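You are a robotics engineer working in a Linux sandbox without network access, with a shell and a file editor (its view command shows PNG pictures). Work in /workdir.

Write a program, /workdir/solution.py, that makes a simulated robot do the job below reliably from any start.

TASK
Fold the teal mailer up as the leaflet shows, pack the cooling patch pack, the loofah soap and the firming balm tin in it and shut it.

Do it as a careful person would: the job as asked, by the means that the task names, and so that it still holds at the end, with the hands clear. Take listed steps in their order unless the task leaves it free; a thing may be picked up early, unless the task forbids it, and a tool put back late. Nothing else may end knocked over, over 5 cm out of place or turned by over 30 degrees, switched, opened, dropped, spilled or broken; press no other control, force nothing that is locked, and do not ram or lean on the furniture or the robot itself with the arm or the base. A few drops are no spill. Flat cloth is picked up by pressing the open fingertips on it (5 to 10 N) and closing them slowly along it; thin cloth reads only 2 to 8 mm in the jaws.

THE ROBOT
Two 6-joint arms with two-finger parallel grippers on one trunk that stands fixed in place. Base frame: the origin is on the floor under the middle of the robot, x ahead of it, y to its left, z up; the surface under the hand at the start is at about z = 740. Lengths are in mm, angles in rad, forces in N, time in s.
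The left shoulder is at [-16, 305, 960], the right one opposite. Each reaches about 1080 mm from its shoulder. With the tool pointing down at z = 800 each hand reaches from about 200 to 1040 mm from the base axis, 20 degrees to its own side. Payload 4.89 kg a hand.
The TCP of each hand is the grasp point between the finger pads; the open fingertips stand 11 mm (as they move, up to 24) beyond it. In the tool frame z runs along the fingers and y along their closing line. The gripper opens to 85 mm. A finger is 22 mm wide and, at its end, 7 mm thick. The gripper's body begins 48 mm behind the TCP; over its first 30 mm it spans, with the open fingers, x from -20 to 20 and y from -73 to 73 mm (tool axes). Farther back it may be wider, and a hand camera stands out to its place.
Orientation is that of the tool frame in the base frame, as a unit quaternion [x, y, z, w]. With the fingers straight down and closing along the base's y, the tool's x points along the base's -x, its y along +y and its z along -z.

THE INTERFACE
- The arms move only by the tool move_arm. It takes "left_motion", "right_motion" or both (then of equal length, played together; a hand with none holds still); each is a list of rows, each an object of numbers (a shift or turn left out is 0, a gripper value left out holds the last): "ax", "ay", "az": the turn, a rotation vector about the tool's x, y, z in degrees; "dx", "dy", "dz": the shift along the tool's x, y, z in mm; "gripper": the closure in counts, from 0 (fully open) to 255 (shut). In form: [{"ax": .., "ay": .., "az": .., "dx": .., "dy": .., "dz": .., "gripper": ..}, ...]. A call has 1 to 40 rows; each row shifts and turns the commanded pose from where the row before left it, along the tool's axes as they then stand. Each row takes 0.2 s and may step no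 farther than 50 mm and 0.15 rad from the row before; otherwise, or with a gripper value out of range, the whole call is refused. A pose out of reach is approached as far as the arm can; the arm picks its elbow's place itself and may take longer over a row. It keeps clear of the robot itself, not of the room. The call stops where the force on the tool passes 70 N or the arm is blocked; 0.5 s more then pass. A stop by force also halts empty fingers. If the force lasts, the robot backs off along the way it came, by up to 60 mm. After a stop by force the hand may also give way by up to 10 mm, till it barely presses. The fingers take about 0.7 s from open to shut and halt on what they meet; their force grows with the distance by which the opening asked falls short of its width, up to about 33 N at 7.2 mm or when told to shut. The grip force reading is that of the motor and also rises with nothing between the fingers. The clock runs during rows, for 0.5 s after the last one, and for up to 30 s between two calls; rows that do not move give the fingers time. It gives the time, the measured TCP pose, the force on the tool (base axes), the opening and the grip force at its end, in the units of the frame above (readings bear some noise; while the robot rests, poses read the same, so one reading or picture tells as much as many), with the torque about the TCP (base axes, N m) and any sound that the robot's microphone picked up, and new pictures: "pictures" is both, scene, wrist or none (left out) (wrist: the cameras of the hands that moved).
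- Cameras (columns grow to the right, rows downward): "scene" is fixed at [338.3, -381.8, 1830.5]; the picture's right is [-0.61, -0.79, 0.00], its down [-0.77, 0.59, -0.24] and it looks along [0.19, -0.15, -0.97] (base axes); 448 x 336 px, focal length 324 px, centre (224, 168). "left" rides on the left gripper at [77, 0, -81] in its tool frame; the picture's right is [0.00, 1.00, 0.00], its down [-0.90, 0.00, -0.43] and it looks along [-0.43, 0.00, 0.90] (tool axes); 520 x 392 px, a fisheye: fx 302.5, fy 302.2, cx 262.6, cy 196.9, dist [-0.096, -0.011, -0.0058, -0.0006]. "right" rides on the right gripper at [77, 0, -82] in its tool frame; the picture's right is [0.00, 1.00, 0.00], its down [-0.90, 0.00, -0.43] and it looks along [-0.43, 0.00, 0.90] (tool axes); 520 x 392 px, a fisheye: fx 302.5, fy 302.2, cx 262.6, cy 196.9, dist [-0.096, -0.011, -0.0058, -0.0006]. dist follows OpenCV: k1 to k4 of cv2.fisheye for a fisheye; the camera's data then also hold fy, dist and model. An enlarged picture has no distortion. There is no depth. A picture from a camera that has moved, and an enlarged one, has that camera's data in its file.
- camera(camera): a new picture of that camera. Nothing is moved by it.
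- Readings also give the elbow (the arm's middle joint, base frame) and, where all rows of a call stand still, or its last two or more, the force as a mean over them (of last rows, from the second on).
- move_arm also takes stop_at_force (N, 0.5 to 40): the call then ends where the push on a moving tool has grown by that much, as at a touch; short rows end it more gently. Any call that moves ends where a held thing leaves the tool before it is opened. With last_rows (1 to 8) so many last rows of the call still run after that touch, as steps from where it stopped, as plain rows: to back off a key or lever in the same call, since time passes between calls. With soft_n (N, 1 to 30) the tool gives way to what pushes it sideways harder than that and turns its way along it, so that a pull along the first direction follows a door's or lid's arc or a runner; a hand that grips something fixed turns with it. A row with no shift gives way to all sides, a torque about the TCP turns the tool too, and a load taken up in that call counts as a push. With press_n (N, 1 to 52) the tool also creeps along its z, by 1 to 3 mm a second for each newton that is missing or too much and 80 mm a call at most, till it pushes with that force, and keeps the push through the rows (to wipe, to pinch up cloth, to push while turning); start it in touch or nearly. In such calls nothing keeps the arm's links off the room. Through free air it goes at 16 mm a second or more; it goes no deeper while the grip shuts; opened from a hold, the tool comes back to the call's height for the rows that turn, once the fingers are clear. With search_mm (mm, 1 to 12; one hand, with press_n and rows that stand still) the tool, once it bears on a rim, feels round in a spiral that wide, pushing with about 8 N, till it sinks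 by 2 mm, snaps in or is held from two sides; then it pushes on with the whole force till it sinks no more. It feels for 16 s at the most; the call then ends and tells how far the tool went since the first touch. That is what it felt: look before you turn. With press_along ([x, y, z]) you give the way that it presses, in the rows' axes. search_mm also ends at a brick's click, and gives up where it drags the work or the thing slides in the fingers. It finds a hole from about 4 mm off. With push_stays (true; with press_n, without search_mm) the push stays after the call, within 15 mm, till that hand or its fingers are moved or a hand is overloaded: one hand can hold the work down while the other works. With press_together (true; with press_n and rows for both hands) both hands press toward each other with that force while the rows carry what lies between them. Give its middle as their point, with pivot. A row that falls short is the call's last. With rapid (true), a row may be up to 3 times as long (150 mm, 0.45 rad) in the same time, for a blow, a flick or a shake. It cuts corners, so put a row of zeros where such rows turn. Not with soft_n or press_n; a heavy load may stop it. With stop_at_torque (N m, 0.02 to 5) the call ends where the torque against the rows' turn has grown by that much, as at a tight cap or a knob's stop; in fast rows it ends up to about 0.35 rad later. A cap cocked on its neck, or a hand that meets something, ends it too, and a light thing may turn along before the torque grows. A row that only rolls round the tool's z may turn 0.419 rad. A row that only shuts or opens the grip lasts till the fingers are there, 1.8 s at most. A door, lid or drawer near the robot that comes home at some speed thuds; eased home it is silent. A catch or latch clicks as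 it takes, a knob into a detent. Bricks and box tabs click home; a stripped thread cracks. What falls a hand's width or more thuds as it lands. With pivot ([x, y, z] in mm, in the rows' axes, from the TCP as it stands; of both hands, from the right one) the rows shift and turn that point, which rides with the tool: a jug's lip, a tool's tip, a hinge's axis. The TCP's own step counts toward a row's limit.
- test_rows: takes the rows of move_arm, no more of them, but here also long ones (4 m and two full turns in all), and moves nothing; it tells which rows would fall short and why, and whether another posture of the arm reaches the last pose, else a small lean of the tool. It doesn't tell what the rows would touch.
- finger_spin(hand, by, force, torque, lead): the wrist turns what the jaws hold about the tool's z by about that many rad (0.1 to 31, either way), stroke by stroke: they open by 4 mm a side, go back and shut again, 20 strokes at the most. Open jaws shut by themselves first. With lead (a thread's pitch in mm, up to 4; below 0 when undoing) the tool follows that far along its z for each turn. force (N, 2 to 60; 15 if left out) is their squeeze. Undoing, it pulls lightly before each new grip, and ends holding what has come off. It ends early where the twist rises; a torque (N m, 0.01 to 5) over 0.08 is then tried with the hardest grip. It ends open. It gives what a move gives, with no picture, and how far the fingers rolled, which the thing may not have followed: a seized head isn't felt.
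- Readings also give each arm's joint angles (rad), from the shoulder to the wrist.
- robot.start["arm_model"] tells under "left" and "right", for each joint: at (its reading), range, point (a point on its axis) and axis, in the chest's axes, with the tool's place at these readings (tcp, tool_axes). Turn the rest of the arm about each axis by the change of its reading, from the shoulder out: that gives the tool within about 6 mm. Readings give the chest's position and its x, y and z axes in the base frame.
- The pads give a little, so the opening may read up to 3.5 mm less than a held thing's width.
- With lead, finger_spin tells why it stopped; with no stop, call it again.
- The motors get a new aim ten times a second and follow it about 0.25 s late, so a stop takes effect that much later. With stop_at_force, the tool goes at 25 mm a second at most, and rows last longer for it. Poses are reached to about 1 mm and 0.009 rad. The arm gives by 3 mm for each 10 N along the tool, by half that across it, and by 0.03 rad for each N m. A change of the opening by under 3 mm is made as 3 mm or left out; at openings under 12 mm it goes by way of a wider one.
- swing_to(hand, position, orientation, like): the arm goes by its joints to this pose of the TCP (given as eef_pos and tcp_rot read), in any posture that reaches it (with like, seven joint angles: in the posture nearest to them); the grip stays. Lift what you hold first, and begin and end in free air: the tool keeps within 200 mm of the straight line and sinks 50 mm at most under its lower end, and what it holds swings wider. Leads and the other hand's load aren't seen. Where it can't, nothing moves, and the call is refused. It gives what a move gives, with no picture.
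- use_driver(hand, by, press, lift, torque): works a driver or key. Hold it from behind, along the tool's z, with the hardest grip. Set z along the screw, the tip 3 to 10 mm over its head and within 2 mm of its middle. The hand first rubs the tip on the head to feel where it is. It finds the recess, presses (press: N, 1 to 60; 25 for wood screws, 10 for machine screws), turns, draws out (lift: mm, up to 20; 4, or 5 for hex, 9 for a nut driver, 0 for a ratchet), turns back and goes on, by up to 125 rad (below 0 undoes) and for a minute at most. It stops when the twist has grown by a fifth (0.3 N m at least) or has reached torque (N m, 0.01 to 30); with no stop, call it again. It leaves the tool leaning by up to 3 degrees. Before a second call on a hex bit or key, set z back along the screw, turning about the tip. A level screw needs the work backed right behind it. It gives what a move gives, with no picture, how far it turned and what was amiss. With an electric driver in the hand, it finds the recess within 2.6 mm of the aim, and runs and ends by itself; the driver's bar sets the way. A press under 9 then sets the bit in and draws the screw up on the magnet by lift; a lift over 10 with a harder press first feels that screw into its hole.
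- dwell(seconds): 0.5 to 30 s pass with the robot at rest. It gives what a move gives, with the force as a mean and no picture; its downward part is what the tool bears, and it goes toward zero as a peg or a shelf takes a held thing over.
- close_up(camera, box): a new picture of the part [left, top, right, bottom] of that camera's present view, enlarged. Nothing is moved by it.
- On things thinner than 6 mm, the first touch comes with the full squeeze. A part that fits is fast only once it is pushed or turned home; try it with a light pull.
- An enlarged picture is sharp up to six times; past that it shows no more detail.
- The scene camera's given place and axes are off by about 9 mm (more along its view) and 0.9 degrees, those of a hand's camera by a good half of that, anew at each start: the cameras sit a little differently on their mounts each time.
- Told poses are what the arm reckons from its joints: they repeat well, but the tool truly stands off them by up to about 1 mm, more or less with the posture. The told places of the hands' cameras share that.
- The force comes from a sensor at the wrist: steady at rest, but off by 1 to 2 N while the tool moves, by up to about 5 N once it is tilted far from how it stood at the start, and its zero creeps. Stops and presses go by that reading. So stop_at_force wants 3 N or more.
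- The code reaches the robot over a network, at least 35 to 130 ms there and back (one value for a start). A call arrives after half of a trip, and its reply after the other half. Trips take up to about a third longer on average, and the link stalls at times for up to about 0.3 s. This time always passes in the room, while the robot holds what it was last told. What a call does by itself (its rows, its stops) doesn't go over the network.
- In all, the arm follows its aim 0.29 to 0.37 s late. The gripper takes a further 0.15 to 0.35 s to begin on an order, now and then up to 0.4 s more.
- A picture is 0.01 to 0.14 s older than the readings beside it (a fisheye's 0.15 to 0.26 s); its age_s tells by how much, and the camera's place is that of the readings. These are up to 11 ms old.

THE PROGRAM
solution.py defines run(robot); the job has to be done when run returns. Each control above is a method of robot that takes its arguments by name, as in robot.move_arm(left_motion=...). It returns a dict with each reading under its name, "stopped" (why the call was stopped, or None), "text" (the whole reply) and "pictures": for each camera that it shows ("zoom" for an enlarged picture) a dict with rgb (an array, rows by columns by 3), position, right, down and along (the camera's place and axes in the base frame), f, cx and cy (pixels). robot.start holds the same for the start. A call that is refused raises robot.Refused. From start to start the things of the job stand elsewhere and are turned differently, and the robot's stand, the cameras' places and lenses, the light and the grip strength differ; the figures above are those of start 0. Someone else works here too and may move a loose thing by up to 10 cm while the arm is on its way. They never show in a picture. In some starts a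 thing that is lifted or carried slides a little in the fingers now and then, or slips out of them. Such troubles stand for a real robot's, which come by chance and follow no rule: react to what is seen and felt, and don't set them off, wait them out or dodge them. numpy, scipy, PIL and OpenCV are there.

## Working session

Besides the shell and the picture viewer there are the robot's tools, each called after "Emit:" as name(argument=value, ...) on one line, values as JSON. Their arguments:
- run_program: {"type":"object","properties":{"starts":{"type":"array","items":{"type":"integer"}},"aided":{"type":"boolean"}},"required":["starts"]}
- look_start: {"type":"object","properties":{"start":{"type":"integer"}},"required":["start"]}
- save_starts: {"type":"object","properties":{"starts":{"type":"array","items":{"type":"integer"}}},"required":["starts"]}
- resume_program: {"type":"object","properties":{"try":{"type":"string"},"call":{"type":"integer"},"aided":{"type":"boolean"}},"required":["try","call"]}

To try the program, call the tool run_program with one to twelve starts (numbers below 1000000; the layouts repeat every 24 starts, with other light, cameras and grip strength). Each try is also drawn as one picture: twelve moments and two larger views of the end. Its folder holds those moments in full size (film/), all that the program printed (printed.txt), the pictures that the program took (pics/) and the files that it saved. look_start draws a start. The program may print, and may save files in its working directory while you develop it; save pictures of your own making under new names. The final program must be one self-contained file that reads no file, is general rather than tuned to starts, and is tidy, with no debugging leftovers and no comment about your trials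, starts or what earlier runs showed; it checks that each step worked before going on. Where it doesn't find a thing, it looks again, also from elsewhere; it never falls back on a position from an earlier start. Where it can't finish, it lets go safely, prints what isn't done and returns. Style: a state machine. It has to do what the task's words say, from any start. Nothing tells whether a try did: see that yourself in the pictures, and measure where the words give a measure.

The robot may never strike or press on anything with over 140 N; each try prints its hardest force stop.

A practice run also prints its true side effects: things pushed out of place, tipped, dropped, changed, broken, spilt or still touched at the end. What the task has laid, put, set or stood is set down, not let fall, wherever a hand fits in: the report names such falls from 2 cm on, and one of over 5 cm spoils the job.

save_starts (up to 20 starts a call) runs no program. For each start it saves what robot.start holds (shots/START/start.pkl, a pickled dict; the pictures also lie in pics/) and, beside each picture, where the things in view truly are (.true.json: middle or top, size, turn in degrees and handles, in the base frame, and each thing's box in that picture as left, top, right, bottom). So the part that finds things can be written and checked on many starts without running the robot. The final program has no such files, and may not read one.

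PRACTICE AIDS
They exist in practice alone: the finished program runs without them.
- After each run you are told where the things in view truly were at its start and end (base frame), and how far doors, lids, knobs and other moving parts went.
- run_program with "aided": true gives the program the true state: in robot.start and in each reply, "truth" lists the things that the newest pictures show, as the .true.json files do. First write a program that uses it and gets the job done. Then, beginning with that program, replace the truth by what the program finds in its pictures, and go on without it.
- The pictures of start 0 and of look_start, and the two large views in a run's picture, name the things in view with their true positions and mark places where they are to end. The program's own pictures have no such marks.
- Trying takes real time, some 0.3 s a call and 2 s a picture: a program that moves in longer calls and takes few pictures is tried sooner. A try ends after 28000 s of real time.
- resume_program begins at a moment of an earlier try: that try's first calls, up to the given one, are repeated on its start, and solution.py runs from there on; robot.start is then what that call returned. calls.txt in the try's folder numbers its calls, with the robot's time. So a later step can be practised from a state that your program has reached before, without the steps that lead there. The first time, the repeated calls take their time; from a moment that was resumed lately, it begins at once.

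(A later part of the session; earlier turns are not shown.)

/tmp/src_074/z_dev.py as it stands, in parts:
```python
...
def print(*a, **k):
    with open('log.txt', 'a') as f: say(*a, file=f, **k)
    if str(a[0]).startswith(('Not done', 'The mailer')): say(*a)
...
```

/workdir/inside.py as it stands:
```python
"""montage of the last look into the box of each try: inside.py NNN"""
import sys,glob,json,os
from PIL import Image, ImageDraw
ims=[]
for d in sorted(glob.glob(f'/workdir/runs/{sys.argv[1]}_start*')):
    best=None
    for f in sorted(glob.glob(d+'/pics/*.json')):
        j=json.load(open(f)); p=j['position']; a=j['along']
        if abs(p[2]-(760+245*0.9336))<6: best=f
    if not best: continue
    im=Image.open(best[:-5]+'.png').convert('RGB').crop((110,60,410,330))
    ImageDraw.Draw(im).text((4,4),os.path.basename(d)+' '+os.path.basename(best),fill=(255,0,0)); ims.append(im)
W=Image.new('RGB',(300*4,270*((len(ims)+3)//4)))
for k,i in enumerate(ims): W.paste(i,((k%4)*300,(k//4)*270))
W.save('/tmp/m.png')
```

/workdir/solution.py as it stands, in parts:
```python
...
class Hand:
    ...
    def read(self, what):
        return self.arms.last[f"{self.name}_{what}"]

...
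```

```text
truly, at the end (base frame, mm): teal mailer left wall top middle [522.0, -103.0, 802.0], turned to 93.7 degrees (shut 90.0, open 0.0); teal mailer right wall top middle [517.0, -283.0, 803.0], turned to 87.1 degrees (shut 90.0, open 0.0); teal mailer left lid wing middle [522.0, -111.0, 778.0], turned to 90.3 degrees (shut 90.0, open 0.0); teal mailer right lid wing middle [518.0, -275.0, 778.0], turned to 89.1 degrees (shut 90.0, open 0.0); teal mailer left outer wall middle [522.0, -100.0, 772.0], turned to 89.6 degrees (shut 90.0, open 0.0); teal mailer left inner wall middle [522.0, -107.0, 772.0], turned to 85.6 degrees (shut 90.0, open 0.0); teal mailer right outer wall middle [517.0, -287.0, 772.0], turned to 89.5 degrees (shut 90.0, open 0.0); teal mailer right inner wall middle [517.0, -279.0, 773.0], turned to 92.2 degrees (shut 90.0, open 0.0); teal mailer lid middle [520.0, -193.0, 800.0], turned to 91.2 degrees (shut 90.0, open 0.0); teal mailer front wall middle [463.0, -192.0, 772.0], turned to 89.2 degrees (shut 90.0, open 0.0); teal mailer tuck flap middle [466.0, -192.0, 771.0], turned to 88.3 degrees (shut 90.0, open 0.0); teal mailer back wall middle [575.0, -195.0, 772.0], turned to 91.1 degrees (shut 90.0, open 0.0)
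truly, parts that move: teal mailer front wall turns from 90 (shut) to 0 (open) degrees: 0 at the start, -3.4 to 140.4 on the way, 89.2 at the end; teal mailer back wall turns from 90 (shut) to 0 (open) degrees: -0 at the start, -0.5 to 141.6 on the way, 91.1 at the end; teal mailer right outer wall turns from 90 (shut) to 0 (open) degrees: -0 at the start, -0 to 90.4 on the way, 89.5 at the end; teal mailer left outer wall turns from 90 (shut) to 0 (open) degrees: -0 at the start, -0 to 90.4 on the way, 89.6 at the end; teal mailer right front ear turns from 90 (shut) to 0 (open) degrees: -0 at the start, -11.5 to 138.5 on the way, 89.5 at the end; teal mailer left front ear turns from 90 (shut) to 0 (open) degrees: -0 at the start, -11.5 to 138.3 on the way, 89.5 at the end; teal mailer right back ear turns from 90 (shut) to 0 (open) degrees: 0 at the start, -11.4 to 137 on the way, 89.5 at the end; teal mailer left back ear turns from 90 (shut) to 0 (open) degrees: 0 at the start, -11.4 to 135.9 on the way, 89.5 at the end
Setback while trying to slide the blank to the table's edge: the fingertip caught on something
Setback while trying to pack the goods: stopped in row 7 (right hand): the held thing left the tool; the commanded pose is now the measured one
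Setback while trying to pack the goods: the firming balm tin lies elsewhere now
The mailer is folded, packed and shut.

start 173: the program ran to its end; ended at 756 s after 336 calls; force stops 0; side effects: none; picture: runs/074_start173/film.png
truly, at the start (base frame, mm): teal mailer middle [716.0, -102.0, 741.0], turned -31.0 degrees; cooling patch pack middle [667.0, 309.0, 749.0], turned 125.0 degrees; teal mailer inside top [718.0, -99.0, 743.0], turned -31.0 degrees; loofah soap middle [408.0, 146.0, 750.0], turned -165.0 degrees; firming balm tin middle [907.0, -301.0, 749.0], turned -60.0 degrees; wiring chart middle [768.0, 457.0, 873.0], turned 135.0 degrees; teal mailer left lid wing middle [716.0, 100.0, 741.0], turned to 0.0 degrees (shut 90.0, open 0.0); teal mailer tuck flap middle [847.0, 116.0, 741.0], turned to -0.0 degrees (shut 90.0, open 0.0); teal mailer left front ear middle [574.0, -116.0, 741.0], turned to -0.0 degrees (shut 90.0, open 0.0); teal mailer left back ear middle [662.0, 30.0, 741.0], turned to 0.0 degrees (shut 90.0, open 0.0); teal mailer lid middle [805.0, 46.0, 741.0], turned to -0.0 degrees (shut 90.0, open 0.0); teal mailer front wall middle [671.0, -176.0, 741.0], turned to 0.0 degrees (shut 90.0, open 0.0); teal mailer left outer wall middle [610.0, -38.0, 741.0], turned to -0.0 degrees (shut 90.0, open 0.0); teal mailer left wall top middle [581.0, -21.0, 741.0], turned to 0.0 degrees (shut 90.0, open 0.0); teal mailer left inner wall middle [552.0, -4.0, 741.0], turned to 0.0 degrees (shut 90.0, open 0.0); teal mailer back wall middle [761.0, -28.0, 741.0], turned to -0.0 degrees (shut 90.0, open 0.0)
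truly, at the end (base frame, mm): teal mailer right wall top middle [698.0, -87.0, 802.0], turned to 93.3 degrees (shut 90.0, open 0.0); teal mailer left wall top middle [640.0, 84.0, 802.0], turned to 93.7 degrees (shut 90.0, open 0.0); teal mailer right lid wing middle [696.0, -79.0, 778.0], turned to 89.8 degrees (shut 90.0, open 0.0); teal mailer left lid wing middle [643.0, 77.0, 778.0], turned to 89.2 degrees (shut 90.0, open 0.0); teal mailer right outer wall middle [699.0, -90.0, 772.0], turned to 89.6 degrees (shut 90.0, open 0.0); teal mailer left outer wall middle [639.0, 87.0, 772.0], turned to 89.6 degrees (shut 90.0, open 0.0); teal mailer right inner wall middle [697.0, -83.0, 772.0], turned to 86.0 degrees (shut 90.0, open 0.0); teal mailer left inner wall middle [641.0, 80.0, 772.0], turned to 85.7 degrees (shut 90.0, open 0.0); teal mailer lid middle [670.0, -1.0, 800.0], turned to 91.0 degrees (shut 90.0, open 0.0); teal mailer tuck flap middle [618.0, -19.0, 771.0], turned to 88.6 degrees (shut 90.0, open 0.0); teal mailer front wall middle [615.0, -20.0, 772.0], turned to 89.3 degrees (shut 90.0, open 0.0); teal mailer back wall middle [722.0, 16.0, 772.0], turned to 91.1 degrees (shut 90.0, open 0.0); wiring chart middle [768.0, 457.0, 873.0], turned 135.0 degrees
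truly, parts that move: teal mailer left lid wing turns from 90 (shut) to 0 (open) degrees: 0 at the start, -1.4 to 154.9 on the way, 89.2 at the end; teal mailer tuck flap turns from 90 (shut) to 0 (open) degrees: -0 at the start, -0 to 117.4 on the way, 88.6 at the end; teal mailer left front ear turns from 90 (shut) to 0 (open) degrees: -0 at the start, -9 to 137 on the way, 89.5 at the end; teal mailer left back ear turns from 90 (shut) to 0 (open) degrees: 0 at the start, -8.9 to 135.6 on the way, 89.5 at the end; teal mailer lid turns from 90 (shut) to 0 (open) degrees: -0 at the start, -10.4 to 91 on the way, 91 at the end; teal mailer front wall turns from 90 (shut) to 0 (open) degrees: 0 at the start, -3.4 to 139.2 on the way, 89.3 at the end; teal mailer left outer wall turns from 90 (shut) to 0 (open) degrees: -0 at the start, -0 to 90.4 on the way, 89.6 at the end; teal mailer left wall top turns from 90 (shut) to 0 (open) degrees: 0 at the start, 0 to 98.8 on the way, 93.7 at the end
The mailer is folded, packed and shut.

start 174: the program ran to its end; ended at 816 s after 376 calls; force stops 0; side effects: none; picture: runs/074_start174/film.png
truly, at the start (base frame, mm): teal mailer middle [433.0, -486.0, 741.0], turned -82.0 degrees; cooling patch pack middle [690.0, -102.0, 749.0], turned -7.0 degrees; teal mailer inside top [437.0, -485.0, 743.0], turned -82.0 degrees; loofah soap middle [647.0, -301.0, 750.0], turned -37.0 degrees; firming balm tin middle [466.0, -779.0, 749.0], turned -27.0 degrees; teal mailer right back ear middle [533.0, -588.0, 741.0], turned to 0.0 degrees (shut 90.0, open 0.0); teal mailer right outer wall middle [449.0, -609.0, 741.0], turned to -0.0 degrees (shut 90.0, open 0.0); teal mailer back wall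 middle [519.0, -474.0, 741.0], turned to -0.0 degrees (shut 90.0, open 0.0); teal mailer right wall top middle [454.0, -642.0, 741.0], turned to 0.0 degrees (shut 90.0, open 0.0); teal mailer left inner wall middle [407.0, -297.0, 741.0], turned to 0.0 degrees (shut 90.0, open 0.0); teal mailer right inner wall middle [458.0, -675.0, 741.0], turned to 0.0 degrees (shut 90.0, open 0.0); teal mailer right lid wing middle [618.0, -566.0, 741.0], turned to 0.0 degrees (shut 90.0, open 0.0); teal mailer right front ear middle [363.0, -611.0, 741.0], turned to -0.0 degrees (shut 90.0, open 0.0); teal mailer lid middle [604.0, -463.0, 741.0], turned to -0.0 degrees (shut 90.0, open 0.0); teal mailer front wall middle [347.0, -498.0, 741.0], turned to 0.0 degrees (shut 90.0, open 0.0); teal mailer left wall top middle [412.0, -329.0, 741.0], turned to 0.0 degrees (shut 90.0, open 0.0)
truly, at the end (base frame, mm): teal mailer left wall top middle [534.0, -3.0, 802.0], turned to 92.9 degrees (shut 90.0, open 0.0); teal mailer right wall top middle [529.0, -183.0, 802.0], turned to 93.0 degrees (shut 90.0, open 0.0); teal mailer left lid wing middle [535.0, -11.0, 778.0], turned to 90.3 degrees (shut 90.0, open 0.0); teal mailer right lid wing middle [530.0, -175.0, 778.0], turned to 89.3 degrees (shut 90.0, open 0.0); teal mailer left outer wall middle [535.0, 1.0, 772.0], turned to 89.6 degrees (shut 90.0, open 0.0); teal mailer right outer wall middle [529.0, -186.0, 772.0], turned to 89.6 degrees (shut 90.0, open 0.0); teal mailer left inner wall middle [534.0, -7.0, 772.0], turned to 86.4 degrees (shut 90.0, open 0.0); teal mailer right inner wall middle [529.0, -179.0, 772.0], turned to 86.3 degrees (shut 90.0, open 0.0); teal mailer lid middle [532.0, -93.0, 800.0],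 turned to 91.3 degrees (shut 90.0, open 0.0); teal mailer front wall middle [475.0, -91.0, 772.0], turned to 89.3 degrees (shut 90.0, open 0.0); teal mailer tuck flap middle [478.0, -91.0, 771.0], turned to 88.3 degrees (shut 90.0, open 0.0); teal mailer back wall middle [588.0, -95.0, 772.0], turned to 91.1 degrees (shut 90.0, open 0.0); wiring chart middle [866.0, -170.0, 873.0], turned 90.0 degrees
truly, parts that move: teal mailer right back ear turns from 90 (shut) to 0 (open) degrees: 0 at the start, -13.7 to 138.4 on the way, 89.5 at the end; teal mailer right outer wall turns from 90 (shut) to 0 (open) degrees: -0 at the start, -0 to 90.4 on the way, 89.6 at the end; teal mailer back wall turns from 90 (shut) to 0 (open) degrees: -0 at the start, -0.4 to 142.6 on the way, 91.1 at the end; teal mailer right wall top turns from 90 (shut) to 0 (open) degrees: 0 at the start, -0.5 to 94.3 on the way, 93 at the end; teal mailer left inner wall turns from 90 (shut) to 0 (open) degrees: 0 at the start, 0 to 106.8 on the way, 86.4 at the end; teal mailer right inner wall turns from 90 (shut) to 0 (open) degrees: 0 at the start, 0 to 114.5 on the way, 86.3 at the end; teal mailer right lid wing turns from 90 (shut) to 0 (open) degrees: 0 at the start, -1.4 to 156.5 on the way, 89.3 at the end; teal mailer right front ear turns from 90 (shut) to 0 (open) degrees: -0 at the start, -13.3 to 138.6 on the way, 89.5 at the end
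Setback while trying to slide the blank to the table's edge: the fingertip caught on something
Setback while trying to slide the blank to the table's edge: the fingertip caught on something
Setback while trying to pack the goods: the loofah soap doesn't sit square in the jaws
Setback while trying to pack the goods: the loofah soap lies elsewhere now
The mailer is folded, packed and shut.

start 175: the program ran to its end; ended at 815 s after 367 calls; force stops 0; side effects: none; picture: runs/074_start175/film.png
truly, at the start (base frame, mm): teal mailer middle [750.0, -44.0, 741.0], turned -28.0 degrees; cooling patch pack middle [482.0, 116.0, 749.0], turned 15.0 degrees; teal mailer inside top [752.0, -40.0, 743.0], turned -28.0 degrees; loofah soap middle [565.0, 183.0, 750.0], turned -149.0 degrees; firming balm tin middle [881.0, -237.0, 749.0], turned -90.0 degrees; wiring chart middle [768.0, 457.0, 873.0], turned 135.0 degrees; teal mailer left lid wing middle [738.0, 158.0, 741.0], turned to 0.0 degrees (shut 90.0, open 0.0); teal mailer left back ear middle [688.0, 86.0, 741.0], turned to 0.0 degrees (shut 90.0, open 0.0); teal mailer tuck flap middle [868.0, 181.0, 741.0], turned to -0.0 degrees (shut 90.0, open 0.0); teal mailer left front ear middle [609.0, -66.0, 741.0], turned to -0.0 degrees (shut 90.0, open 0.0); teal mailer front wall middle [710.0, -121.0, 741.0], turned to 0.0 degrees (shut 90.0, open 0.0); teal mailer lid middle [830.0, 109.0, 741.0], turned to -0.0 degrees (shut 90.0, open 0.0); teal mailer left inner wall middle [581.0, 45.0, 741.0], turned to 0.0 degrees (shut 90.0, open 0.0); teal mailer left wall top middle [610.0, 30.0, 741.0], turned to 0.0 degrees (shut 90.0, open 0.0); teal mailer left outer wall middle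 [640.0, 14.0, 741.0], turned to -0.0 degrees (shut 90.0, open 0.0); teal mailer back wall middle [791.0, 34.0, 741.0], turned to -0.0 degrees (shut 90.0, open 0.0)
truly, at the end (base frame, mm): teal mailer right wall top middle [699.0, -81.0, 802.0], turned to 93.6 degrees (shut 90.0, open 0.0); teal mailer left wall top middle [637.0, 88.0, 802.0], turned to 92.9 degrees (shut 90.0, open 0.0); teal mailer right lid wing middle [697.0, -74.0, 778.0], turned to 89.1 degrees (shut 90.0, open 0.0); teal mailer left lid wing middle [640.0, 81.0, 778.0], turned to 89.0 degrees (shut 90.0, open 0.0); teal mailer right outer wall middle [700.0, -84.0, 772.0], turned to 89.6 degrees (shut 90.0, open 0.0); teal mailer left outer wall middle [636.0, 91.0, 772.0], turned to 89.6 degrees (shut 90.0, open 0.0); teal mailer right inner wall middle [697.0, -78.0, 772.0], turned to 85.7 degrees (shut 90.0, open 0.0); teal mailer left inner wall middle [638.0, 85.0, 772.0], turned to 86.4 degrees (shut 90.0, open 0.0); teal mailer lid middle [668.0, 4.0, 800.0], turned to 91.2 degrees (shut 90.0, open 0.0); teal mailer front wall middle [614.0, -16.0, 772.0], turned to 89.2 degrees (shut 90.0, open 0.0); teal mailer tuck flap middle [617.0, -15.0, 771.0], turned to 88.4 degrees (shut 90.0, open 0.0); teal mailer back wall middle [720.0, 23.0, 772.0], turned to 91.2 degrees (shut 90.0, open 0.0); wiring chart middle [768.0, 457.0, 873.0], turned 135.0 degrees
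truly, parts that move: teal mailer left lid wing turns from 90 (shut) to 0 (open) degrees: 0 at the start, -1.4 to 154.2 on the way, 89 at the end; teal mailer left back ear turns from 90 (shut) to 0 (open) degrees: 0 at the start, -11.9 to 135.5 on the way, 89.5 at the end; teal mailer tuck flap turns from 90 (shut) to 0 (open) degrees: -0 at the start, -0 to 118.4 on the way, 88.4 at the end; teal mailer left front ear turns from 90 (shut) to 0 (open) degrees: -0 at the start, -13.4 to 138.7 on the way, 89.5 at the end; teal mailer front wall turns from 90 (shut) to 0 (open) degrees: 0 at the start, -3.3 to 141.3 on the way, 89.2 at the end; teal mailer lid turns from 90 (shut) to 0 (open) degrees: -0 at the start, -11 to 91.2 on the way, 91.2 at the end; teal mailer left inner wall turns from 90 (shut) to 0 (open) degrees: 0 at the start, 0 to 108.2 on the way, 86.4 at the end; teal mailer left wall top turns from 90 (shut) to 0 (open) degrees: 0 at the start, 0 to 99 on the way, 92.9 at the end
Setback while trying to clear the way for the blank: the loofah soap doesn't sit square in the jaws
Setback while trying to clear the way for the blank: the loofah soap lies elsewhere now
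The mailer is folded, packed and shut.

start 176: the program ran to its end; ended at 815 s after 360 calls; force stops 0; side effects: none; picture: runs/074_start176/film.png
truly, at the start (base frame, mm): teal mailer middle [699.0, -79.0, 741.0], turned -70.0 degrees; cooling patch pack middle [443.0, 31.0, 749.0], turned 168.0 degrees; teal mailer inside top [702.0, -78.0, 743.0], turned -70.0 degrees; loofah soap middle [526.0, 103.0, 750.0], turned -8.0 degrees; firming balm tin middle [1029.0, -105.0, 749.0], turned 91.0 degrees; teal mailer left inner wall middle [635.0, 101.0, 741.0], turned to 0.0 degrees (shut 90.0, open 0.0); teal mailer left wall top middle [646.0, 70.0, 741.0], turned to 0.0 degrees (shut 90.0, open 0.0); teal mailer right front ear middle [656.0, -216.0, 741.0], turned to -0.0 degrees (shut 90.0, open 0.0); teal mailer left outer wall middle [657.0, 38.0, 741.0], turned to -0.0 degrees (shut 90.0, open 0.0); teal mailer left front ear middle [579.0, 0.0, 741.0], turned to -0.0 degrees (shut 90.0, open 0.0); wiring chart middle [768.0, 386.0, 873.0], turned 135.0 degrees; teal mailer left back ear middle [741.0, 58.0, 741.0], turned to 0.0 degrees (shut 90.0, open 0.0); teal mailer front wall middle [617.0, -108.0, 741.0], turned to 0.0 degrees (shut 90.0, open 0.0); teal mailer right wall top middle [751.0, -228.0, 741.0], turned to 0.0 degrees (shut 90.0, open 0.0); teal mailer right inner wall middle [763.0, -259.0, 741.0], turned to 0.0 degrees (shut 90.0, open 0.0); teal mailer right outer wall middle [740.0, -196.0, 741.0], turned to -0.0 degrees (shut 90.0, open 0.0)
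truly, at the end (base frame, mm): teal mailer left wall top middle [623.0, 28.0, 802.0], turned to 93.7 degrees (shut 90.0, open 0.0); teal mailer right wall top middle [677.0, -145.0, 802.0], turned to 93.6 degrees (shut 90.0, open 0.0); teal mailer left lid wing middle [626.0, 20.0, 778.0], turned to 89.0 degrees (shut 90.0, open 0.0); teal mailer right lid wing middle [675.0, -136.0, 778.0], turned to 91.2 degrees (shut 90.0, open 0.0); teal mailer left outer wall middle [622.0, 31.0, 772.0], turned to 89.6 degrees (shut 90.0, open 0.0); teal mailer right outer wall middle [678.0, -148.0, 772.0], turned to 89.6 degrees (shut 90.0, open 0.0); teal mailer left inner wall middle [624.0, 24.0, 772.0], turned to 85.6 degrees (shut 90.0, open 0.0); teal mailer right inner wall middle [676.0, -141.0, 772.0], turned to 85.7 degrees (shut 90.0, open 0.0); teal mailer lid middle [650.0, -58.0, 800.0], turned to 91.2 degrees (shut 90.0, open 0.0); teal mailer front wall middle [596.0, -75.0, 772.0], turned to 89.2 degrees (shut 90.0, open 0.0); teal mailer tuck flap middle [599.0, -74.0, 771.0], turned to 88.4 degrees (shut 90.0, open 0.0); teal mailer back wall middle [703.0, -42.0, 772.0], turned to 91.2 degrees (shut 90.0, open 0.0); wiring chart middle [768.0, 386.0, 873.0], turned 135.0 degrees
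truly, parts that move: teal mailer left inner wall turns from 90 (shut) to 0 (open) degrees: 0 at the start, 0 to 108.4 on the way, 85.6 at the end; teal mailer left wall top turns from 90 (shut) to 0 (open) degrees: 0 at the start, 0 to 98.1 on the way, 93.7 at the end; teal mailer right front ear turns from 90 (shut) to 0 (open) degrees: -0 at the start, -7.7 to 141.5 on the way, 89.5 at the end; teal mailer left outer wall turns from 90 (shut) to 0 (open) degrees: -0 at the start, -0.3 to 90.4 on the way, 89.6 at the end; teal mailer left front ear turns from 90 (shut) to 0 (open) degrees: -0 at the start, -7.7 to 139.6 on the way, 89.5 at the end; teal mailer left back ear turns from 90 (shut) to 0 (open) degrees: 0 at the start, -12.5 to 137.2 on the way, 89.5 at the end; teal mailer front wall turns from 90 (shut) to 0 (open) degrees: 0 at the start, -3.3 to 138.6 on the way, 89.2 at the end; teal mailer right wall top turns from 90 (shut) to 0 (open) degrees: 0 at the start, -0.5 to 94.9 on the way, 93.6 at the end
Setback while trying to slide the blank to the table's edge: the fingertip caught on something
The mailer is folded, packed and shut.

start 177: the program ran to its end; ended at 761 s after 330 calls; force stops 0; side effects: none; picture: runs/074_start177/film.png
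truly, at the start (base frame, mm): teal mailer middle [734.0, 91.0, 741.0], turned -19.0 degrees; cooling patch pack middle [563.0, 356.0, 749.0], turned 53.0 degrees; teal mailer inside top [735.0, 94.0, 743.0], turned -19.0 degrees; loofah soap middle [419.0, 309.0, 750.0], turned -97.0 degrees; firming balm tin middle [1046.0, -174.0, 749.0], turned 58.0 degrees; teal mailer front wall middle [705.0, 9.0, 741.0], turned to 0.0 degrees (shut 90.0, open 0.0); teal mailer left front ear middle [597.0, 48.0, 741.0], turned to -0.0 degrees (shut 90.0, open 0.0); teal mailer right front ear middle [814.0, -28.0, 741.0], turned to -0.0 degrees (shut 90.0, open 0.0); teal mailer left lid wing middle [693.0, 289.0, 741.0], turned to 0.0 degrees (shut 90.0, open 0.0); teal mailer left outer wall middle [617.0, 132.0, 741.0], turned to -0.0 degrees (shut 90.0, open 0.0); teal mailer left back ear middle [654.0, 210.0, 741.0], turned to 0.0 degrees (shut 90.0, open 0.0); teal mailer left wall top middle [585.0, 143.0, 741.0], turned to 0.0 degrees (shut 90.0, open 0.0); teal mailer left inner wall middle [554.0, 154.0, 741.0], turned to 0.0 degrees (shut 90.0, open 0.0); teal mailer right outer wall middle [851.0, 50.0, 741.0], turned to -0.0 degrees (shut 90.0, open 0.0); wiring chart middle [768.0, 598.0, 873.0], turned 135.0 degrees; teal mailer right wall top middle [883.0, 39.0, 741.0], turned to 0.0 degrees (shut 90.0, open 0.0)
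truly, at the end (base frame, mm): teal mailer left wall top middle [650.0, 185.0, 802.0], turned to 92.8 degrees (shut 90.0, open 0.0); teal mailer right wall top middle [710.0, 15.0, 802.0], turned to 93.2 degrees (shut 90.0, open 0.0); teal mailer left lid wing middle [653.0, 178.0, 778.0], turned to 89.0 degrees (shut 90.0, open 0.0); teal mailer right lid wing middle [707.0, 23.0, 778.0], turned to 91.2 degrees (shut 90.0, open 0.0); teal mailer left outer wall middle [648.0, 188.0, 772.0], turned to 89.6 degrees (shut 90.0, open 0.0); teal mailer right outer wall middle [711.0, 12.0, 772.0], turned to 89.6 degrees (shut 90.0, open 0.0); teal mailer left inner wall middle [651.0, 182.0, 772.0], turned to 86.5 degrees (shut 90.0, open 0.0); teal mailer right inner wall middle [708.0, 19.0, 772.0], turned to 86.1 degrees (shut 90.0, open 0.0); teal mailer lid middle [680.0, 100.0, 800.0], turned to 91.2 degrees (shut 90.0, open 0.0); teal mailer front wall middle [626.0, 81.0, 772.0], turned to 89.2 degrees (shut 90.0, open 0.0); teal mailer tuck flap middle [629.0, 82.0, 771.0], turned to 88.3 degrees (shut 90.0, open 0.0); teal mailer back wall middle [732.0, 119.0, 772.0], turned to 91.1 degrees (shut 90.0, open 0.0)
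truly, parts that move: teal mailer front wall turns from 90 (shut) to 0 (open) degrees: 0 at the start, -3.2 to 140.6 on the way, 89.2 at the end; teal mailer left front ear turns from 90 (shut) to 0 (open) degrees: -0 at the start, -11.9 to 137 on the way, 89.5 at the end; teal mailer right front ear turns from 90 (shut) to 0 (open) degrees: -0 at the start, -11.9 to 142.2 on the way, 89.5 at the end; teal mailer left lid wing turns from 90 (shut) to 0 (open) degrees: 0 at the start, -1.4 to 152.2 on the way, 89 at the end; teal mailer left outer wall turns from 90 (shut) to 0 (open) degrees: -0 at the start, -0 to 90.4 on the way, 89.6 at the end; teal mailer left back ear turns from 90 (shut) to 0 (open) degrees: 0 at the start, -13 to 135.6 on the way, 89.5 at the end; teal mailer left wall top turns from 90 (shut) to 0 (open) degrees: 0 at the start, 0 to 98.6 on the way, 92.8 at the end; teal mailer left inner wall turns from 90 (shut) to 0 (open) degrees: 0 at the start, 0 to 107.7 on the way, 86.5 at the end
The mailer is folded, packed and shut.

start 178: the program ran to its end; ended at 778 s after 350 calls; force stops 0; side effects: none; picture: runs/074_start178/film.png
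truly, at the start (base frame, mm): teal mailer middle [748.0, -1.0, 741.0], turned -46.0 degrees; cooling patch pack middle [499.0, 368.0, 749.0], turned 53.0 degrees; teal mailer inside top [750.0, 2.0, 743.0], turned -46.0 degrees; loofah soap middle [519.0, 220.0, 750.0], turned -122.0 degrees; firming balm tin middle [1021.0, -157.0, 749.0], turned -144.0 degrees; teal mailer front wall middle [685.0, -61.0, 741.0], turned to 0.0 degrees (shut 90.0, open 0.0); teal mailer right front ear middle [766.0, -143.0, 741.0], turned to -0.0 degrees (shut 90.0, open 0.0); teal mailer left front ear middle [606.0, 22.0, 741.0], turned to -0.0 degrees (shut 90.0, open 0.0); teal mailer left inner wall middle [615.0, 137.0, 741.0], turned to 0.0 degrees (shut 90.0, open 0.0); teal mailer left wall top middle [638.0, 113.0, 741.0], turned to 0.0 degrees (shut 90.0, open 0.0); teal mailer left back ear middle [730.0, 141.0, 741.0], turned to 0.0 degrees (shut 90.0, open 0.0); wiring chart middle [768.0, 528.0, 873.0], turned 135.0 degrees; teal mailer left lid wing middle [800.0, 194.0, 741.0], turned to 0.0 degrees (shut 90.0, open 0.0); teal mailer left outer wall middle [662.0, 88.0, 741.0], turned to -0.0 degrees (shut 90.0, open 0.0); teal mailer right outer wall middle [834.0, -90.0, 741.0], turned to -0.0 degrees (shut 90.0, open 0.0); teal mailer right wall top middle [857.0, -115.0, 741.0], turned to 0.0 degrees (shut 90.0, open 0.0)
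truly, at the end (base frame, mm): teal mailer left wall top middle [667.0, 134.0, 802.0], turned to 94.0 degrees (shut 90.0, open 0.0); teal mailer right wall top middle [719.0, -38.0, 802.0], turned to 93.0 degrees (shut 90.0, open 0.0); teal mailer left lid wing middle [670.0, 127.0, 778.0], turned to 89.1 degrees (shut 90.0, open 0.0); teal mailer right lid wing middle [717.0, -30.0, 778.0], turned to 90.7 degrees (shut 90.0, open 0.0); teal mailer left outer wall middle [666.0, 138.0, 772.0], turned to 89.6 degrees (shut 90.0, open 0.0); teal mailer right outer wall middle [720.0, -42.0, 772.0], turned to 89.6 degrees (shut 90.0, open 0.0); teal mailer left inner wall middle [668.0, 131.0, 772.0], turned to 85.4 degrees (shut 90.0, open 0.0); teal mailer right inner wall middle [718.0, -35.0, 772.0], turned to 86.3 degrees (shut 90.0, open 0.0); teal mailer lid middle [693.0, 48.0, 800.0], turned to 91.2 degrees (shut 90.0, open 0.0); teal mailer front wall middle [639.0, 32.0, 772.0], turned to 89.2 degrees (shut 90.0, open 0.0); teal mailer tuck flap middle [641.0, 33.0, 771.0], turned to 88.3 degrees (shut 90.0, open 0.0); teal mailer back wall middle [747.0, 64.0, 772.0], turned to 91.1 degrees (shut 90.0, open 0.0); wiring chart middle [768.0, 528.0, 873.0], turned 135.0 degrees
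truly, parts that move: teal mailer front wall turns from 90 (shut) to 0 (open) degrees: 0 at the start, -3.3 to 140.2 on the way, 89.2 at the end; teal mailer right front ear turns from 90 (shut) to 0 (open) degrees: -0 at the start, -11.1 to 140.8 on the way, 89.5 at the end; teal mailer left front ear turns from 90 (shut) to 0 (open) degrees: -0 at the start, -11.1 to 136.6 on the way, 89.5 at the end; teal mailer left inner wall turns from 90 (shut) to 0 (open) degrees: 0 at the start, 0 to 99.6 on the way, 85.4 at the end; teal mailer left wall top turns from 90 (shut) to 0 (open) degrees: 0 at the start, 0 to 98.7 on the way, 94 at the end; teal mailer left back ear turns from 90 (shut) to 0 (open) degrees: 0 at the start, -11.7 to 136.3 on the way, 89.5 at the end; teal mailer left lid wing turns from 90 (shut) to 0 (open) degrees: 0 at the start, -1.5 to 154.5 on the way, 89.1 at the end; teal mailer left outer wall turns from 90 (shut) to 0 (open) degrees: -0 at the start, -0 to 90.4 on the way, 89.6 at the end
Setback while trying to clear the way for the blank: the loofah soap doesn't sit square in the jaws
Setback while trying to clear the way for the blank: the loofah soap lies elsewhere now
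The mailer is folded, packed and shut.
```

```bash
cd /workdir && python3 inside.py 074 && cmp solution.py runs/074_start178/solution.py && echo same && grep -n -i "start [0-9]\|trial\|debug\|truth\|open(\|pickle\|TODO\|run [0-9]" solution.py; python3 -m pyflakes solution.py 2>&1 | head
```

```text
same
python3.13: No module named pyflakes
```

View /tmp/m.png

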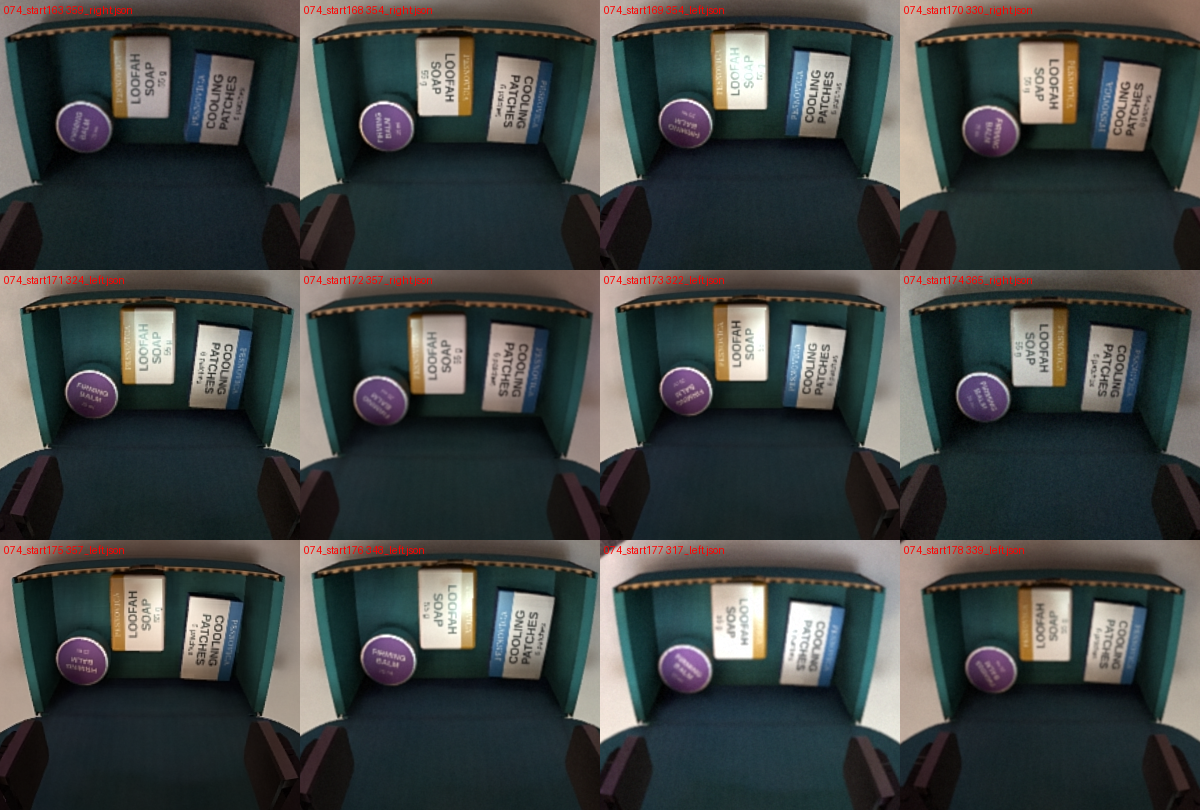

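View /workdir/runs/074_start172/film.png

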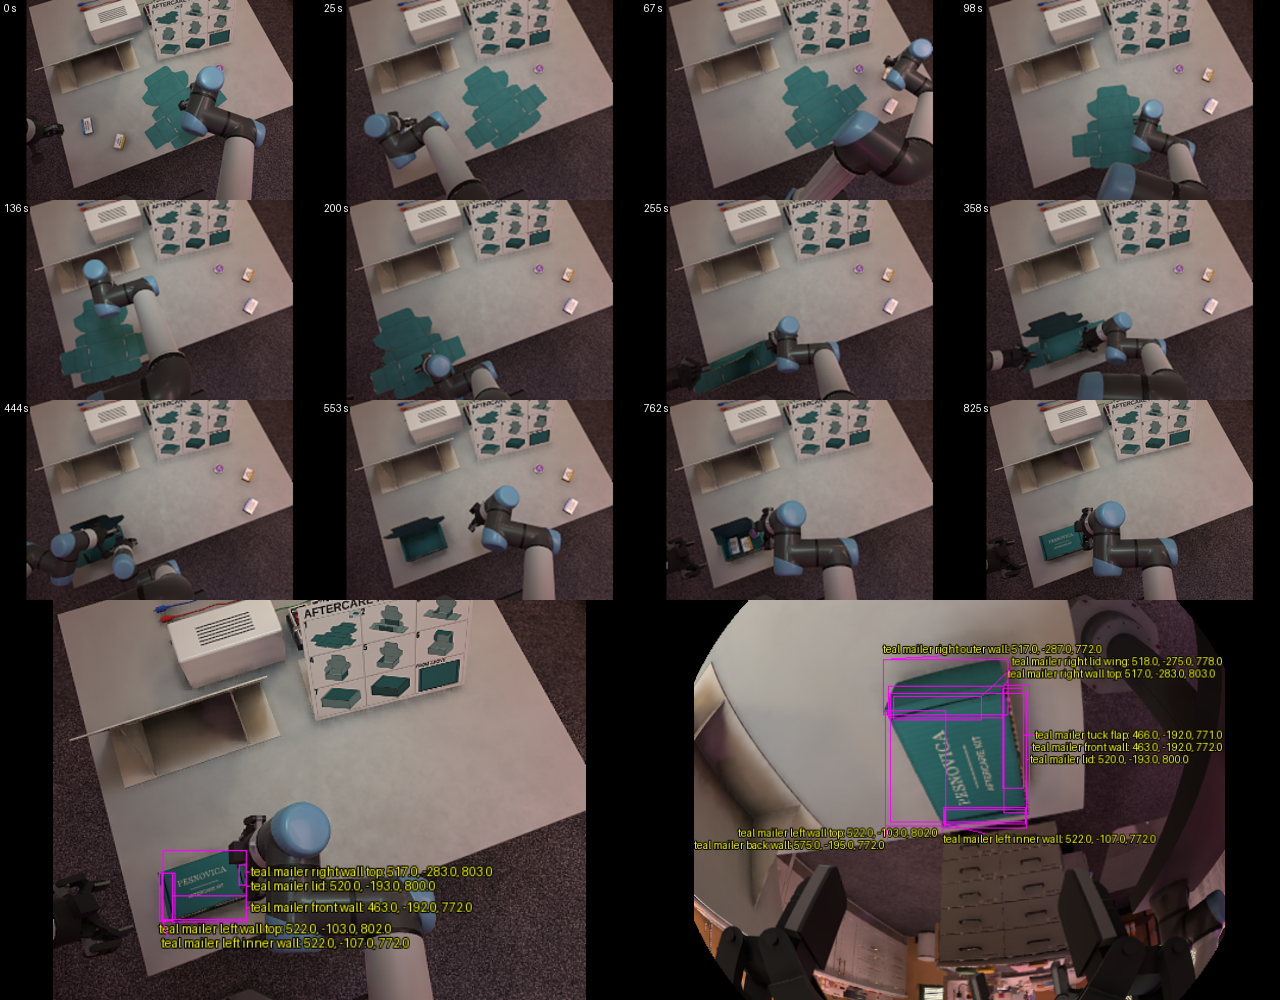

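```bash
cd /workdir
python3 - <<'EOF'
import ast,re,collections
s=open('/workdir/solution.py').read(); t=ast.parse(s)
words=collections.Counter(re.findall(r'\w+',s))
names=set()
for n in ast.walk(t):
    if isinstance(n,(ast.FunctionDef,ast.ClassDef)): names.add(n.name)
    if isinstance(n,ast.Name) and isinstance(n.ctx,ast.Store): names.add(n.id)
    if isinstance(n,ast.Attribute) and isinstance(n.ctx,ast.Store): names.add(n.attr)
    if isinstance(n,ast.alias): names.add(n.asname or n.name)
print('used once only:',[n for n in sorted(names) if words[n]<2])
EOF
```

```text
used once only: ['back_wall', 'drag', 'front_wall', 'lift_back', 'survey']
```

Emit:
run_program(starts=[179,180,181,182,183,184,185,186,187,188,189,190])

```text
start 179: the program ran to its end; ended at 798 s after 364 calls; force stops 0; side effects: none; picture: runs/075_start179/film.png
truly, at the start (base frame, mm): teal mailer middle [461.0, -473.0, 741.0], turned -110.0 degrees; cooling patch pack middle [688.0, -303.0, 749.0], turned 27.0 degrees; teal mailer inside top [464.0, -475.0, 743.0], turned -110.0 degrees; loofah soap middle [417.0, -131.0, 750.0], turned 8.0 degrees; firming balm tin middle [496.0, -883.0, 749.0], turned 127.0 degrees; teal mailer right back ear middle [503.0, -610.0, 741.0], turned to 0.0 degrees (shut 90.0, open 0.0); teal mailer back wall middle [543.0, -502.0, 741.0], turned to -0.0 degrees (shut 90.0, open 0.0); teal mailer right lid wing middle [589.0, -630.0, 741.0], turned to 0.0 degrees (shut 90.0, open 0.0); teal mailer right outer wall middle [419.0, -590.0, 741.0], turned to -0.0 degrees (shut 90.0, open 0.0); teal mailer right wall top middle [408.0, -622.0, 741.0], turned to 0.0 degrees (shut 90.0, open 0.0); teal mailer lid middle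 [623.0, -531.0, 741.0], turned to -0.0 degrees (shut 90.0, open 0.0); teal mailer right inner wall middle [397.0, -653.0, 741.0], turned to 0.0 degrees (shut 90.0, open 0.0); teal mailer right front ear middle [341.0, -553.0, 741.0], turned to -0.0 degrees (shut 90.0, open 0.0); teal mailer front wall middle [379.0, -444.0, 741.0], turned to 0.0 degrees (shut 90.0, open 0.0); teal mailer tuck flap middle [700.0, -558.0, 741.0], turned to -0.0 degrees (shut 90.0, open 0.0); teal mailer left back ear middle [580.0, -394.0, 741.0], turned to 0.0 degrees (shut 90.0, open 0.0)
truly, at the end (base frame, mm): teal mailer right wall top middle [531.0, -171.0, 802.0], turned to 92.8 degrees (shut 90.0, open 0.0); teal mailer left wall top middle [532.0, 10.0, 802.0], turned to 93.7 degrees (shut 90.0, open 0.0); teal mailer right lid wing middle [532.0, -163.0, 778.0], turned to 89.0 degrees (shut 90.0, open 0.0); teal mailer left lid wing middle [532.0, 2.0, 778.0], turned to 89.7 degrees (shut 90.0, open 0.0); teal mailer right outer wall middle [531.0, -174.0, 772.0], turned to 89.6 degrees (shut 90.0, open 0.0); teal mailer left outer wall middle [532.0, 13.0, 772.0], turned to 89.6 degrees (shut 90.0, open 0.0); teal mailer right inner wall middle [531.0, -167.0, 772.0], turned to 86.5 degrees (shut 90.0, open 0.0); teal mailer left inner wall middle [532.0, 6.0, 772.0], turned to 85.6 degrees (shut 90.0, open 0.0); teal mailer lid middle [532.0, -80.0, 801.0], turned to 90.8 degrees (shut 90.0, open 0.0); teal mailer tuck flap middle [478.0, -80.0, 772.0], turned to 88.8 degrees (shut 90.0, open 0.0); teal mailer front wall middle [475.0, -80.0, 772.0], turned to 89.3 degrees (shut 90.0, open 0.0); teal mailer back wall middle [587.0, -81.0, 772.0], turned to 91.0 degrees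 (shut 90.0, open 0.0); wiring chart middle [866.0, -170.0, 873.0], turned 90.0 degrees
truly, parts that move: teal mailer right back ear turns from 90 (shut) to 0 (open) degrees: 0 at the start, -16.2 to 137.2 on the way, 89.5 at the end; teal mailer back wall turns from 90 (shut) to 0 (open) degrees: -0 at the start, -0.4 to 143.5 on the way, 91 at the end; teal mailer right lid wing turns from 90 (shut) to 0 (open) degrees: 0 at the start, -2 to 157 on the way, 89 at the end; teal mailer right outer wall turns from 90 (shut) to 0 (open) degrees: -0 at the start, -0 to 90.4 on the way, 89.6 at the end; teal mailer right wall top turns from 90 (shut) to 0 (open) degrees: 0 at the start, -0.5 to 94 on the way, 92.8 at the end; teal mailer lid turns from 90 (shut) to 0 (open) degrees: -0 at the start, -10.5 to 90.8 on the way, 90.8 at the end; teal mailer right inner wall turns from 90 (shut) to 0 (open) degrees: 0 at the start, 0 to 115.2 on the way, 86.5 at the end; teal mailer right front ear turns from 90 (shut) to 0 (open) degrees: -0 at the start, -10.8 to 140.3 on the way, 89.5 at the end
Setback while trying to slide the blank to the table's edge: the fingertip caught on something
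Setback while trying to pack the goods: stopped in row 6 (right hand): the held thing left the tool; the commanded pose is now the measured one
The mailer is folded, packed and shut.

start 180: the program ran to its end; ended at 786 s after 349 calls; force stops 0; side effects: none; picture: runs/075_start180/film.png
truly, at the start (base frame, mm): teal mailer middle [765.0, -66.0, 741.0], turned -33.0 degrees; cooling patch pack middle [455.0, 241.0, 749.0], turned -4.0 degrees; teal mailer inside top [768.0, -63.0, 743.0], turned -33.0 degrees; loofah soap middle [705.0, 273.0, 750.0], turned -152.0 degrees; firming balm tin middle [936.0, -295.0, 749.0], turned 154.0 degrees; teal mailer left lid wing middle [771.0, 136.0, 741.0], turned to 0.0 degrees (shut 90.0, open 0.0); teal mailer left back ear middle [715.0, 68.0, 741.0], turned to 0.0 degrees (shut 90.0, open 0.0); teal mailer left inner wall middle [604.0, 37.0, 741.0], turned to 0.0 degrees (shut 90.0, open 0.0); teal mailer front wall middle [719.0, -139.0, 741.0], turned to 0.0 degrees (shut 90.0, open 0.0); teal mailer left wall top middle [632.0, 19.0, 741.0], turned to 0.0 degrees (shut 90.0, open 0.0); teal mailer right front ear middle [816.0, -201.0, 741.0], turned to -0.0 degrees (shut 90.0, open 0.0); wiring chart middle [803.0, 422.0, 873.0], turned 135.0 degrees; teal mailer left outer wall middle [661.0, 0.0, 741.0], turned to -0.0 degrees (shut 90.0, open 0.0); teal mailer left front ear middle [622.0, -77.0, 741.0], turned to -0.0 degrees (shut 90.0, open 0.0); teal mailer right outer wall middle [870.0, -133.0, 741.0], turned to -0.0 degrees (shut 90.0, open 0.0); teal mailer lid middle [858.0, 79.0, 741.0], turned to -0.0 degrees (shut 90.0, open 0.0)
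truly, at the end (base frame, mm): teal mailer left wall top middle [637.0, 77.0, 802.0], turned to 92.9 degrees (shut 90.0, open 0.0); teal mailer right wall top middle [705.0, -90.0, 802.0], turned to 93.6 degrees (shut 90.0, open 0.0); teal mailer left lid wing middle [641.0, 70.0, 778.0], turned to 89.2 degrees (shut 90.0, open 0.0); teal mailer right lid wing middle [702.0, -83.0, 778.0], turned to 89.0 degrees (shut 90.0, open 0.0); teal mailer left outer wall middle [636.0, 80.0, 772.0], turned to 89.6 degrees (shut 90.0, open 0.0); teal mailer right outer wall middle [706.0, -93.0, 772.0], turned to 89.6 degrees (shut 90.0, open 0.0); teal mailer left inner wall middle [639.0, 73.0, 772.0], turned to 86.4 degrees (shut 90.0, open 0.0); teal mailer right inner wall middle [703.0, -87.0, 772.0], turned to 85.7 degrees (shut 90.0, open 0.0); teal mailer lid middle [671.0, -7.0, 800.0], turned to 91.2 degrees (shut 90.0, open 0.0); teal mailer front wall middle [618.0, -28.0, 772.0], turned to 89.2 degrees (shut 90.0, open 0.0); teal mailer tuck flap middle [621.0, -27.0, 771.0], turned to 88.4 degrees (shut 90.0, open 0.0); teal mailer back wall middle [723.0, 14.0, 772.0], turned to 91.2 degrees (shut 90.0, open 0.0); wiring chart middle [803.0, 422.0, 873.0], turned 135.0 degrees
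truly, parts that move: teal mailer left lid wing turns from 90 (shut) to 0 (open) degrees: 0 at the start, -1.4 to 154.6 on the way, 89.2 at the end; teal mailer left back ear turns from 90 (shut) to 0 (open) degrees: 0 at the start, -6.8 to 136.8 on the way, 89.5 at the end; teal mailer left inner wall turns from 90 (shut) to 0 (open) degrees: 0 at the start, 0 to 108.3 on the way, 86.4 at the end; teal mailer front wall turns from 90 (shut) to 0 (open) degrees: 0 at the start, -3.2 to 137.6 on the way, 89.2 at the end; teal mailer left wall top turns from 90 (shut) to 0 (open) degrees: 0 at the start, 0 to 98.8 on the way, 92.9 at the end; teal mailer right front ear turns from 90 (shut) to 0 (open) degrees: -0 at the start, -5.8 to 140.5 on the way, 89.5 at the end; teal mailer left outer wall turns from 90 (shut) to 0 (open) degrees: -0 at the start, -0 to 90.4 on the way, 89.6 at the end; teal mailer left front ear turns from 90 (shut) to 0 (open) degrees: -0 at the start, -5.8 to 137.9 on the way, 89.5 at the end
Setback while trying to clear the way for the blank: stopped in row 7 (left hand): the held thing left the tool; the commanded pose is now the measured one
Setback while trying to pack the goods: the loofah soap lies elsewhere now
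The mailer is folded, packed and shut.

start 181: the program ran to its end; ended at 766 s after 341 calls; force stops 0; side effects: none; picture: runs/075_start181/film.png
truly, at the start (base frame, mm): teal mailer middle [424.0, -511.0, 741.0], turned -86.0 degrees; cooling patch pack middle [495.0, -95.0, 749.0], turned -27.0 degrees; teal mailer inside top [428.0, -511.0, 743.0], turned -86.0 degrees; loofah soap middle [635.0, -227.0, 750.0], turned -107.0 degrees; firming balm tin middle [523.0, -819.0, 749.0], turned 52.0 degrees; teal mailer right wall top middle [436.0, -669.0, 741.0], turned to 0.0 degrees (shut 90.0, open 0.0); teal mailer right outer wall middle [434.0, -635.0, 741.0], turned to -0.0 degrees (shut 90.0, open 0.0); teal mailer right inner wall middle [439.0, -702.0, 741.0], turned to 0.0 degrees (shut 90.0, open 0.0); teal mailer right back ear middle [518.0, -619.0, 741.0], turned to 0.0 degrees (shut 90.0, open 0.0); teal mailer right front ear middle [348.0, -633.0, 741.0], turned to -0.0 degrees (shut 90.0, open 0.0); wiring chart middle [866.0, -170.0, 873.0], turned 90.0 degrees; teal mailer right lid wing middle [605.0, -602.0, 741.0], turned to 0.0 degrees (shut 90.0, open 0.0); teal mailer back wall middle [511.0, -505.0, 741.0], turned to -0.0 degrees (shut 90.0, open 0.0); teal mailer front wall middle [338.0, -518.0, 741.0], turned to -0.0 degrees (shut 90.0, open 0.0); teal mailer left inner wall middle [409.0, -321.0, 741.0], turned to 0.0 degrees (shut 90.0, open 0.0); teal mailer lid middle [596.0, -498.0, 741.0], turned to -0.0 degrees (shut 90.0, open 0.0)
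truly, at the end (base frame, mm): teal mailer right wall top middle [527.0, -169.0, 802.0], turned to 93.1 degrees (shut 90.0, open 0.0); teal mailer left wall top middle [529.0, 11.0, 802.0], turned to 93.2 degrees (shut 90.0, open 0.0); teal mailer right lid wing middle [527.0, -162.0, 778.0], turned to 89.0 degrees (shut 90.0, open 0.0); teal mailer left lid wing middle [530.0, 3.0, 778.0], turned to 89.9 degrees (shut 90.0, open 0.0); teal mailer right outer wall middle [527.0, -173.0, 772.0], turned to 89.6 degrees (shut 90.0, open 0.0); teal mailer left outer wall middle [529.0, 14.0, 772.0], turned to 89.6 degrees (shut 90.0, open 0.0); teal mailer right inner wall middle [527.0, -166.0, 772.0], turned to 86.2 degrees (shut 90.0, open 0.0); teal mailer left inner wall middle [529.0, 7.0, 772.0], turned to 86.1 degrees (shut 90.0, open 0.0); teal mailer lid middle [528.0, -79.0, 801.0], turned to 90.7 degrees (shut 90.0, open 0.0); teal mailer tuck flap middle [474.0, -78.0, 772.0], turned to 88.9 degrees (shut 90.0, open 0.0); teal mailer front wall middle [471.0, -78.0, 772.0], turned to 89.4 degrees (shut 90.0, open 0.0); teal mailer back wall middle [584.0, -80.0, 772.0], turned to 91.0 degrees (shut 90.0, open 0.0); wiring chart middle [866.0, -170.0, 873.0], turned 90.0 degrees
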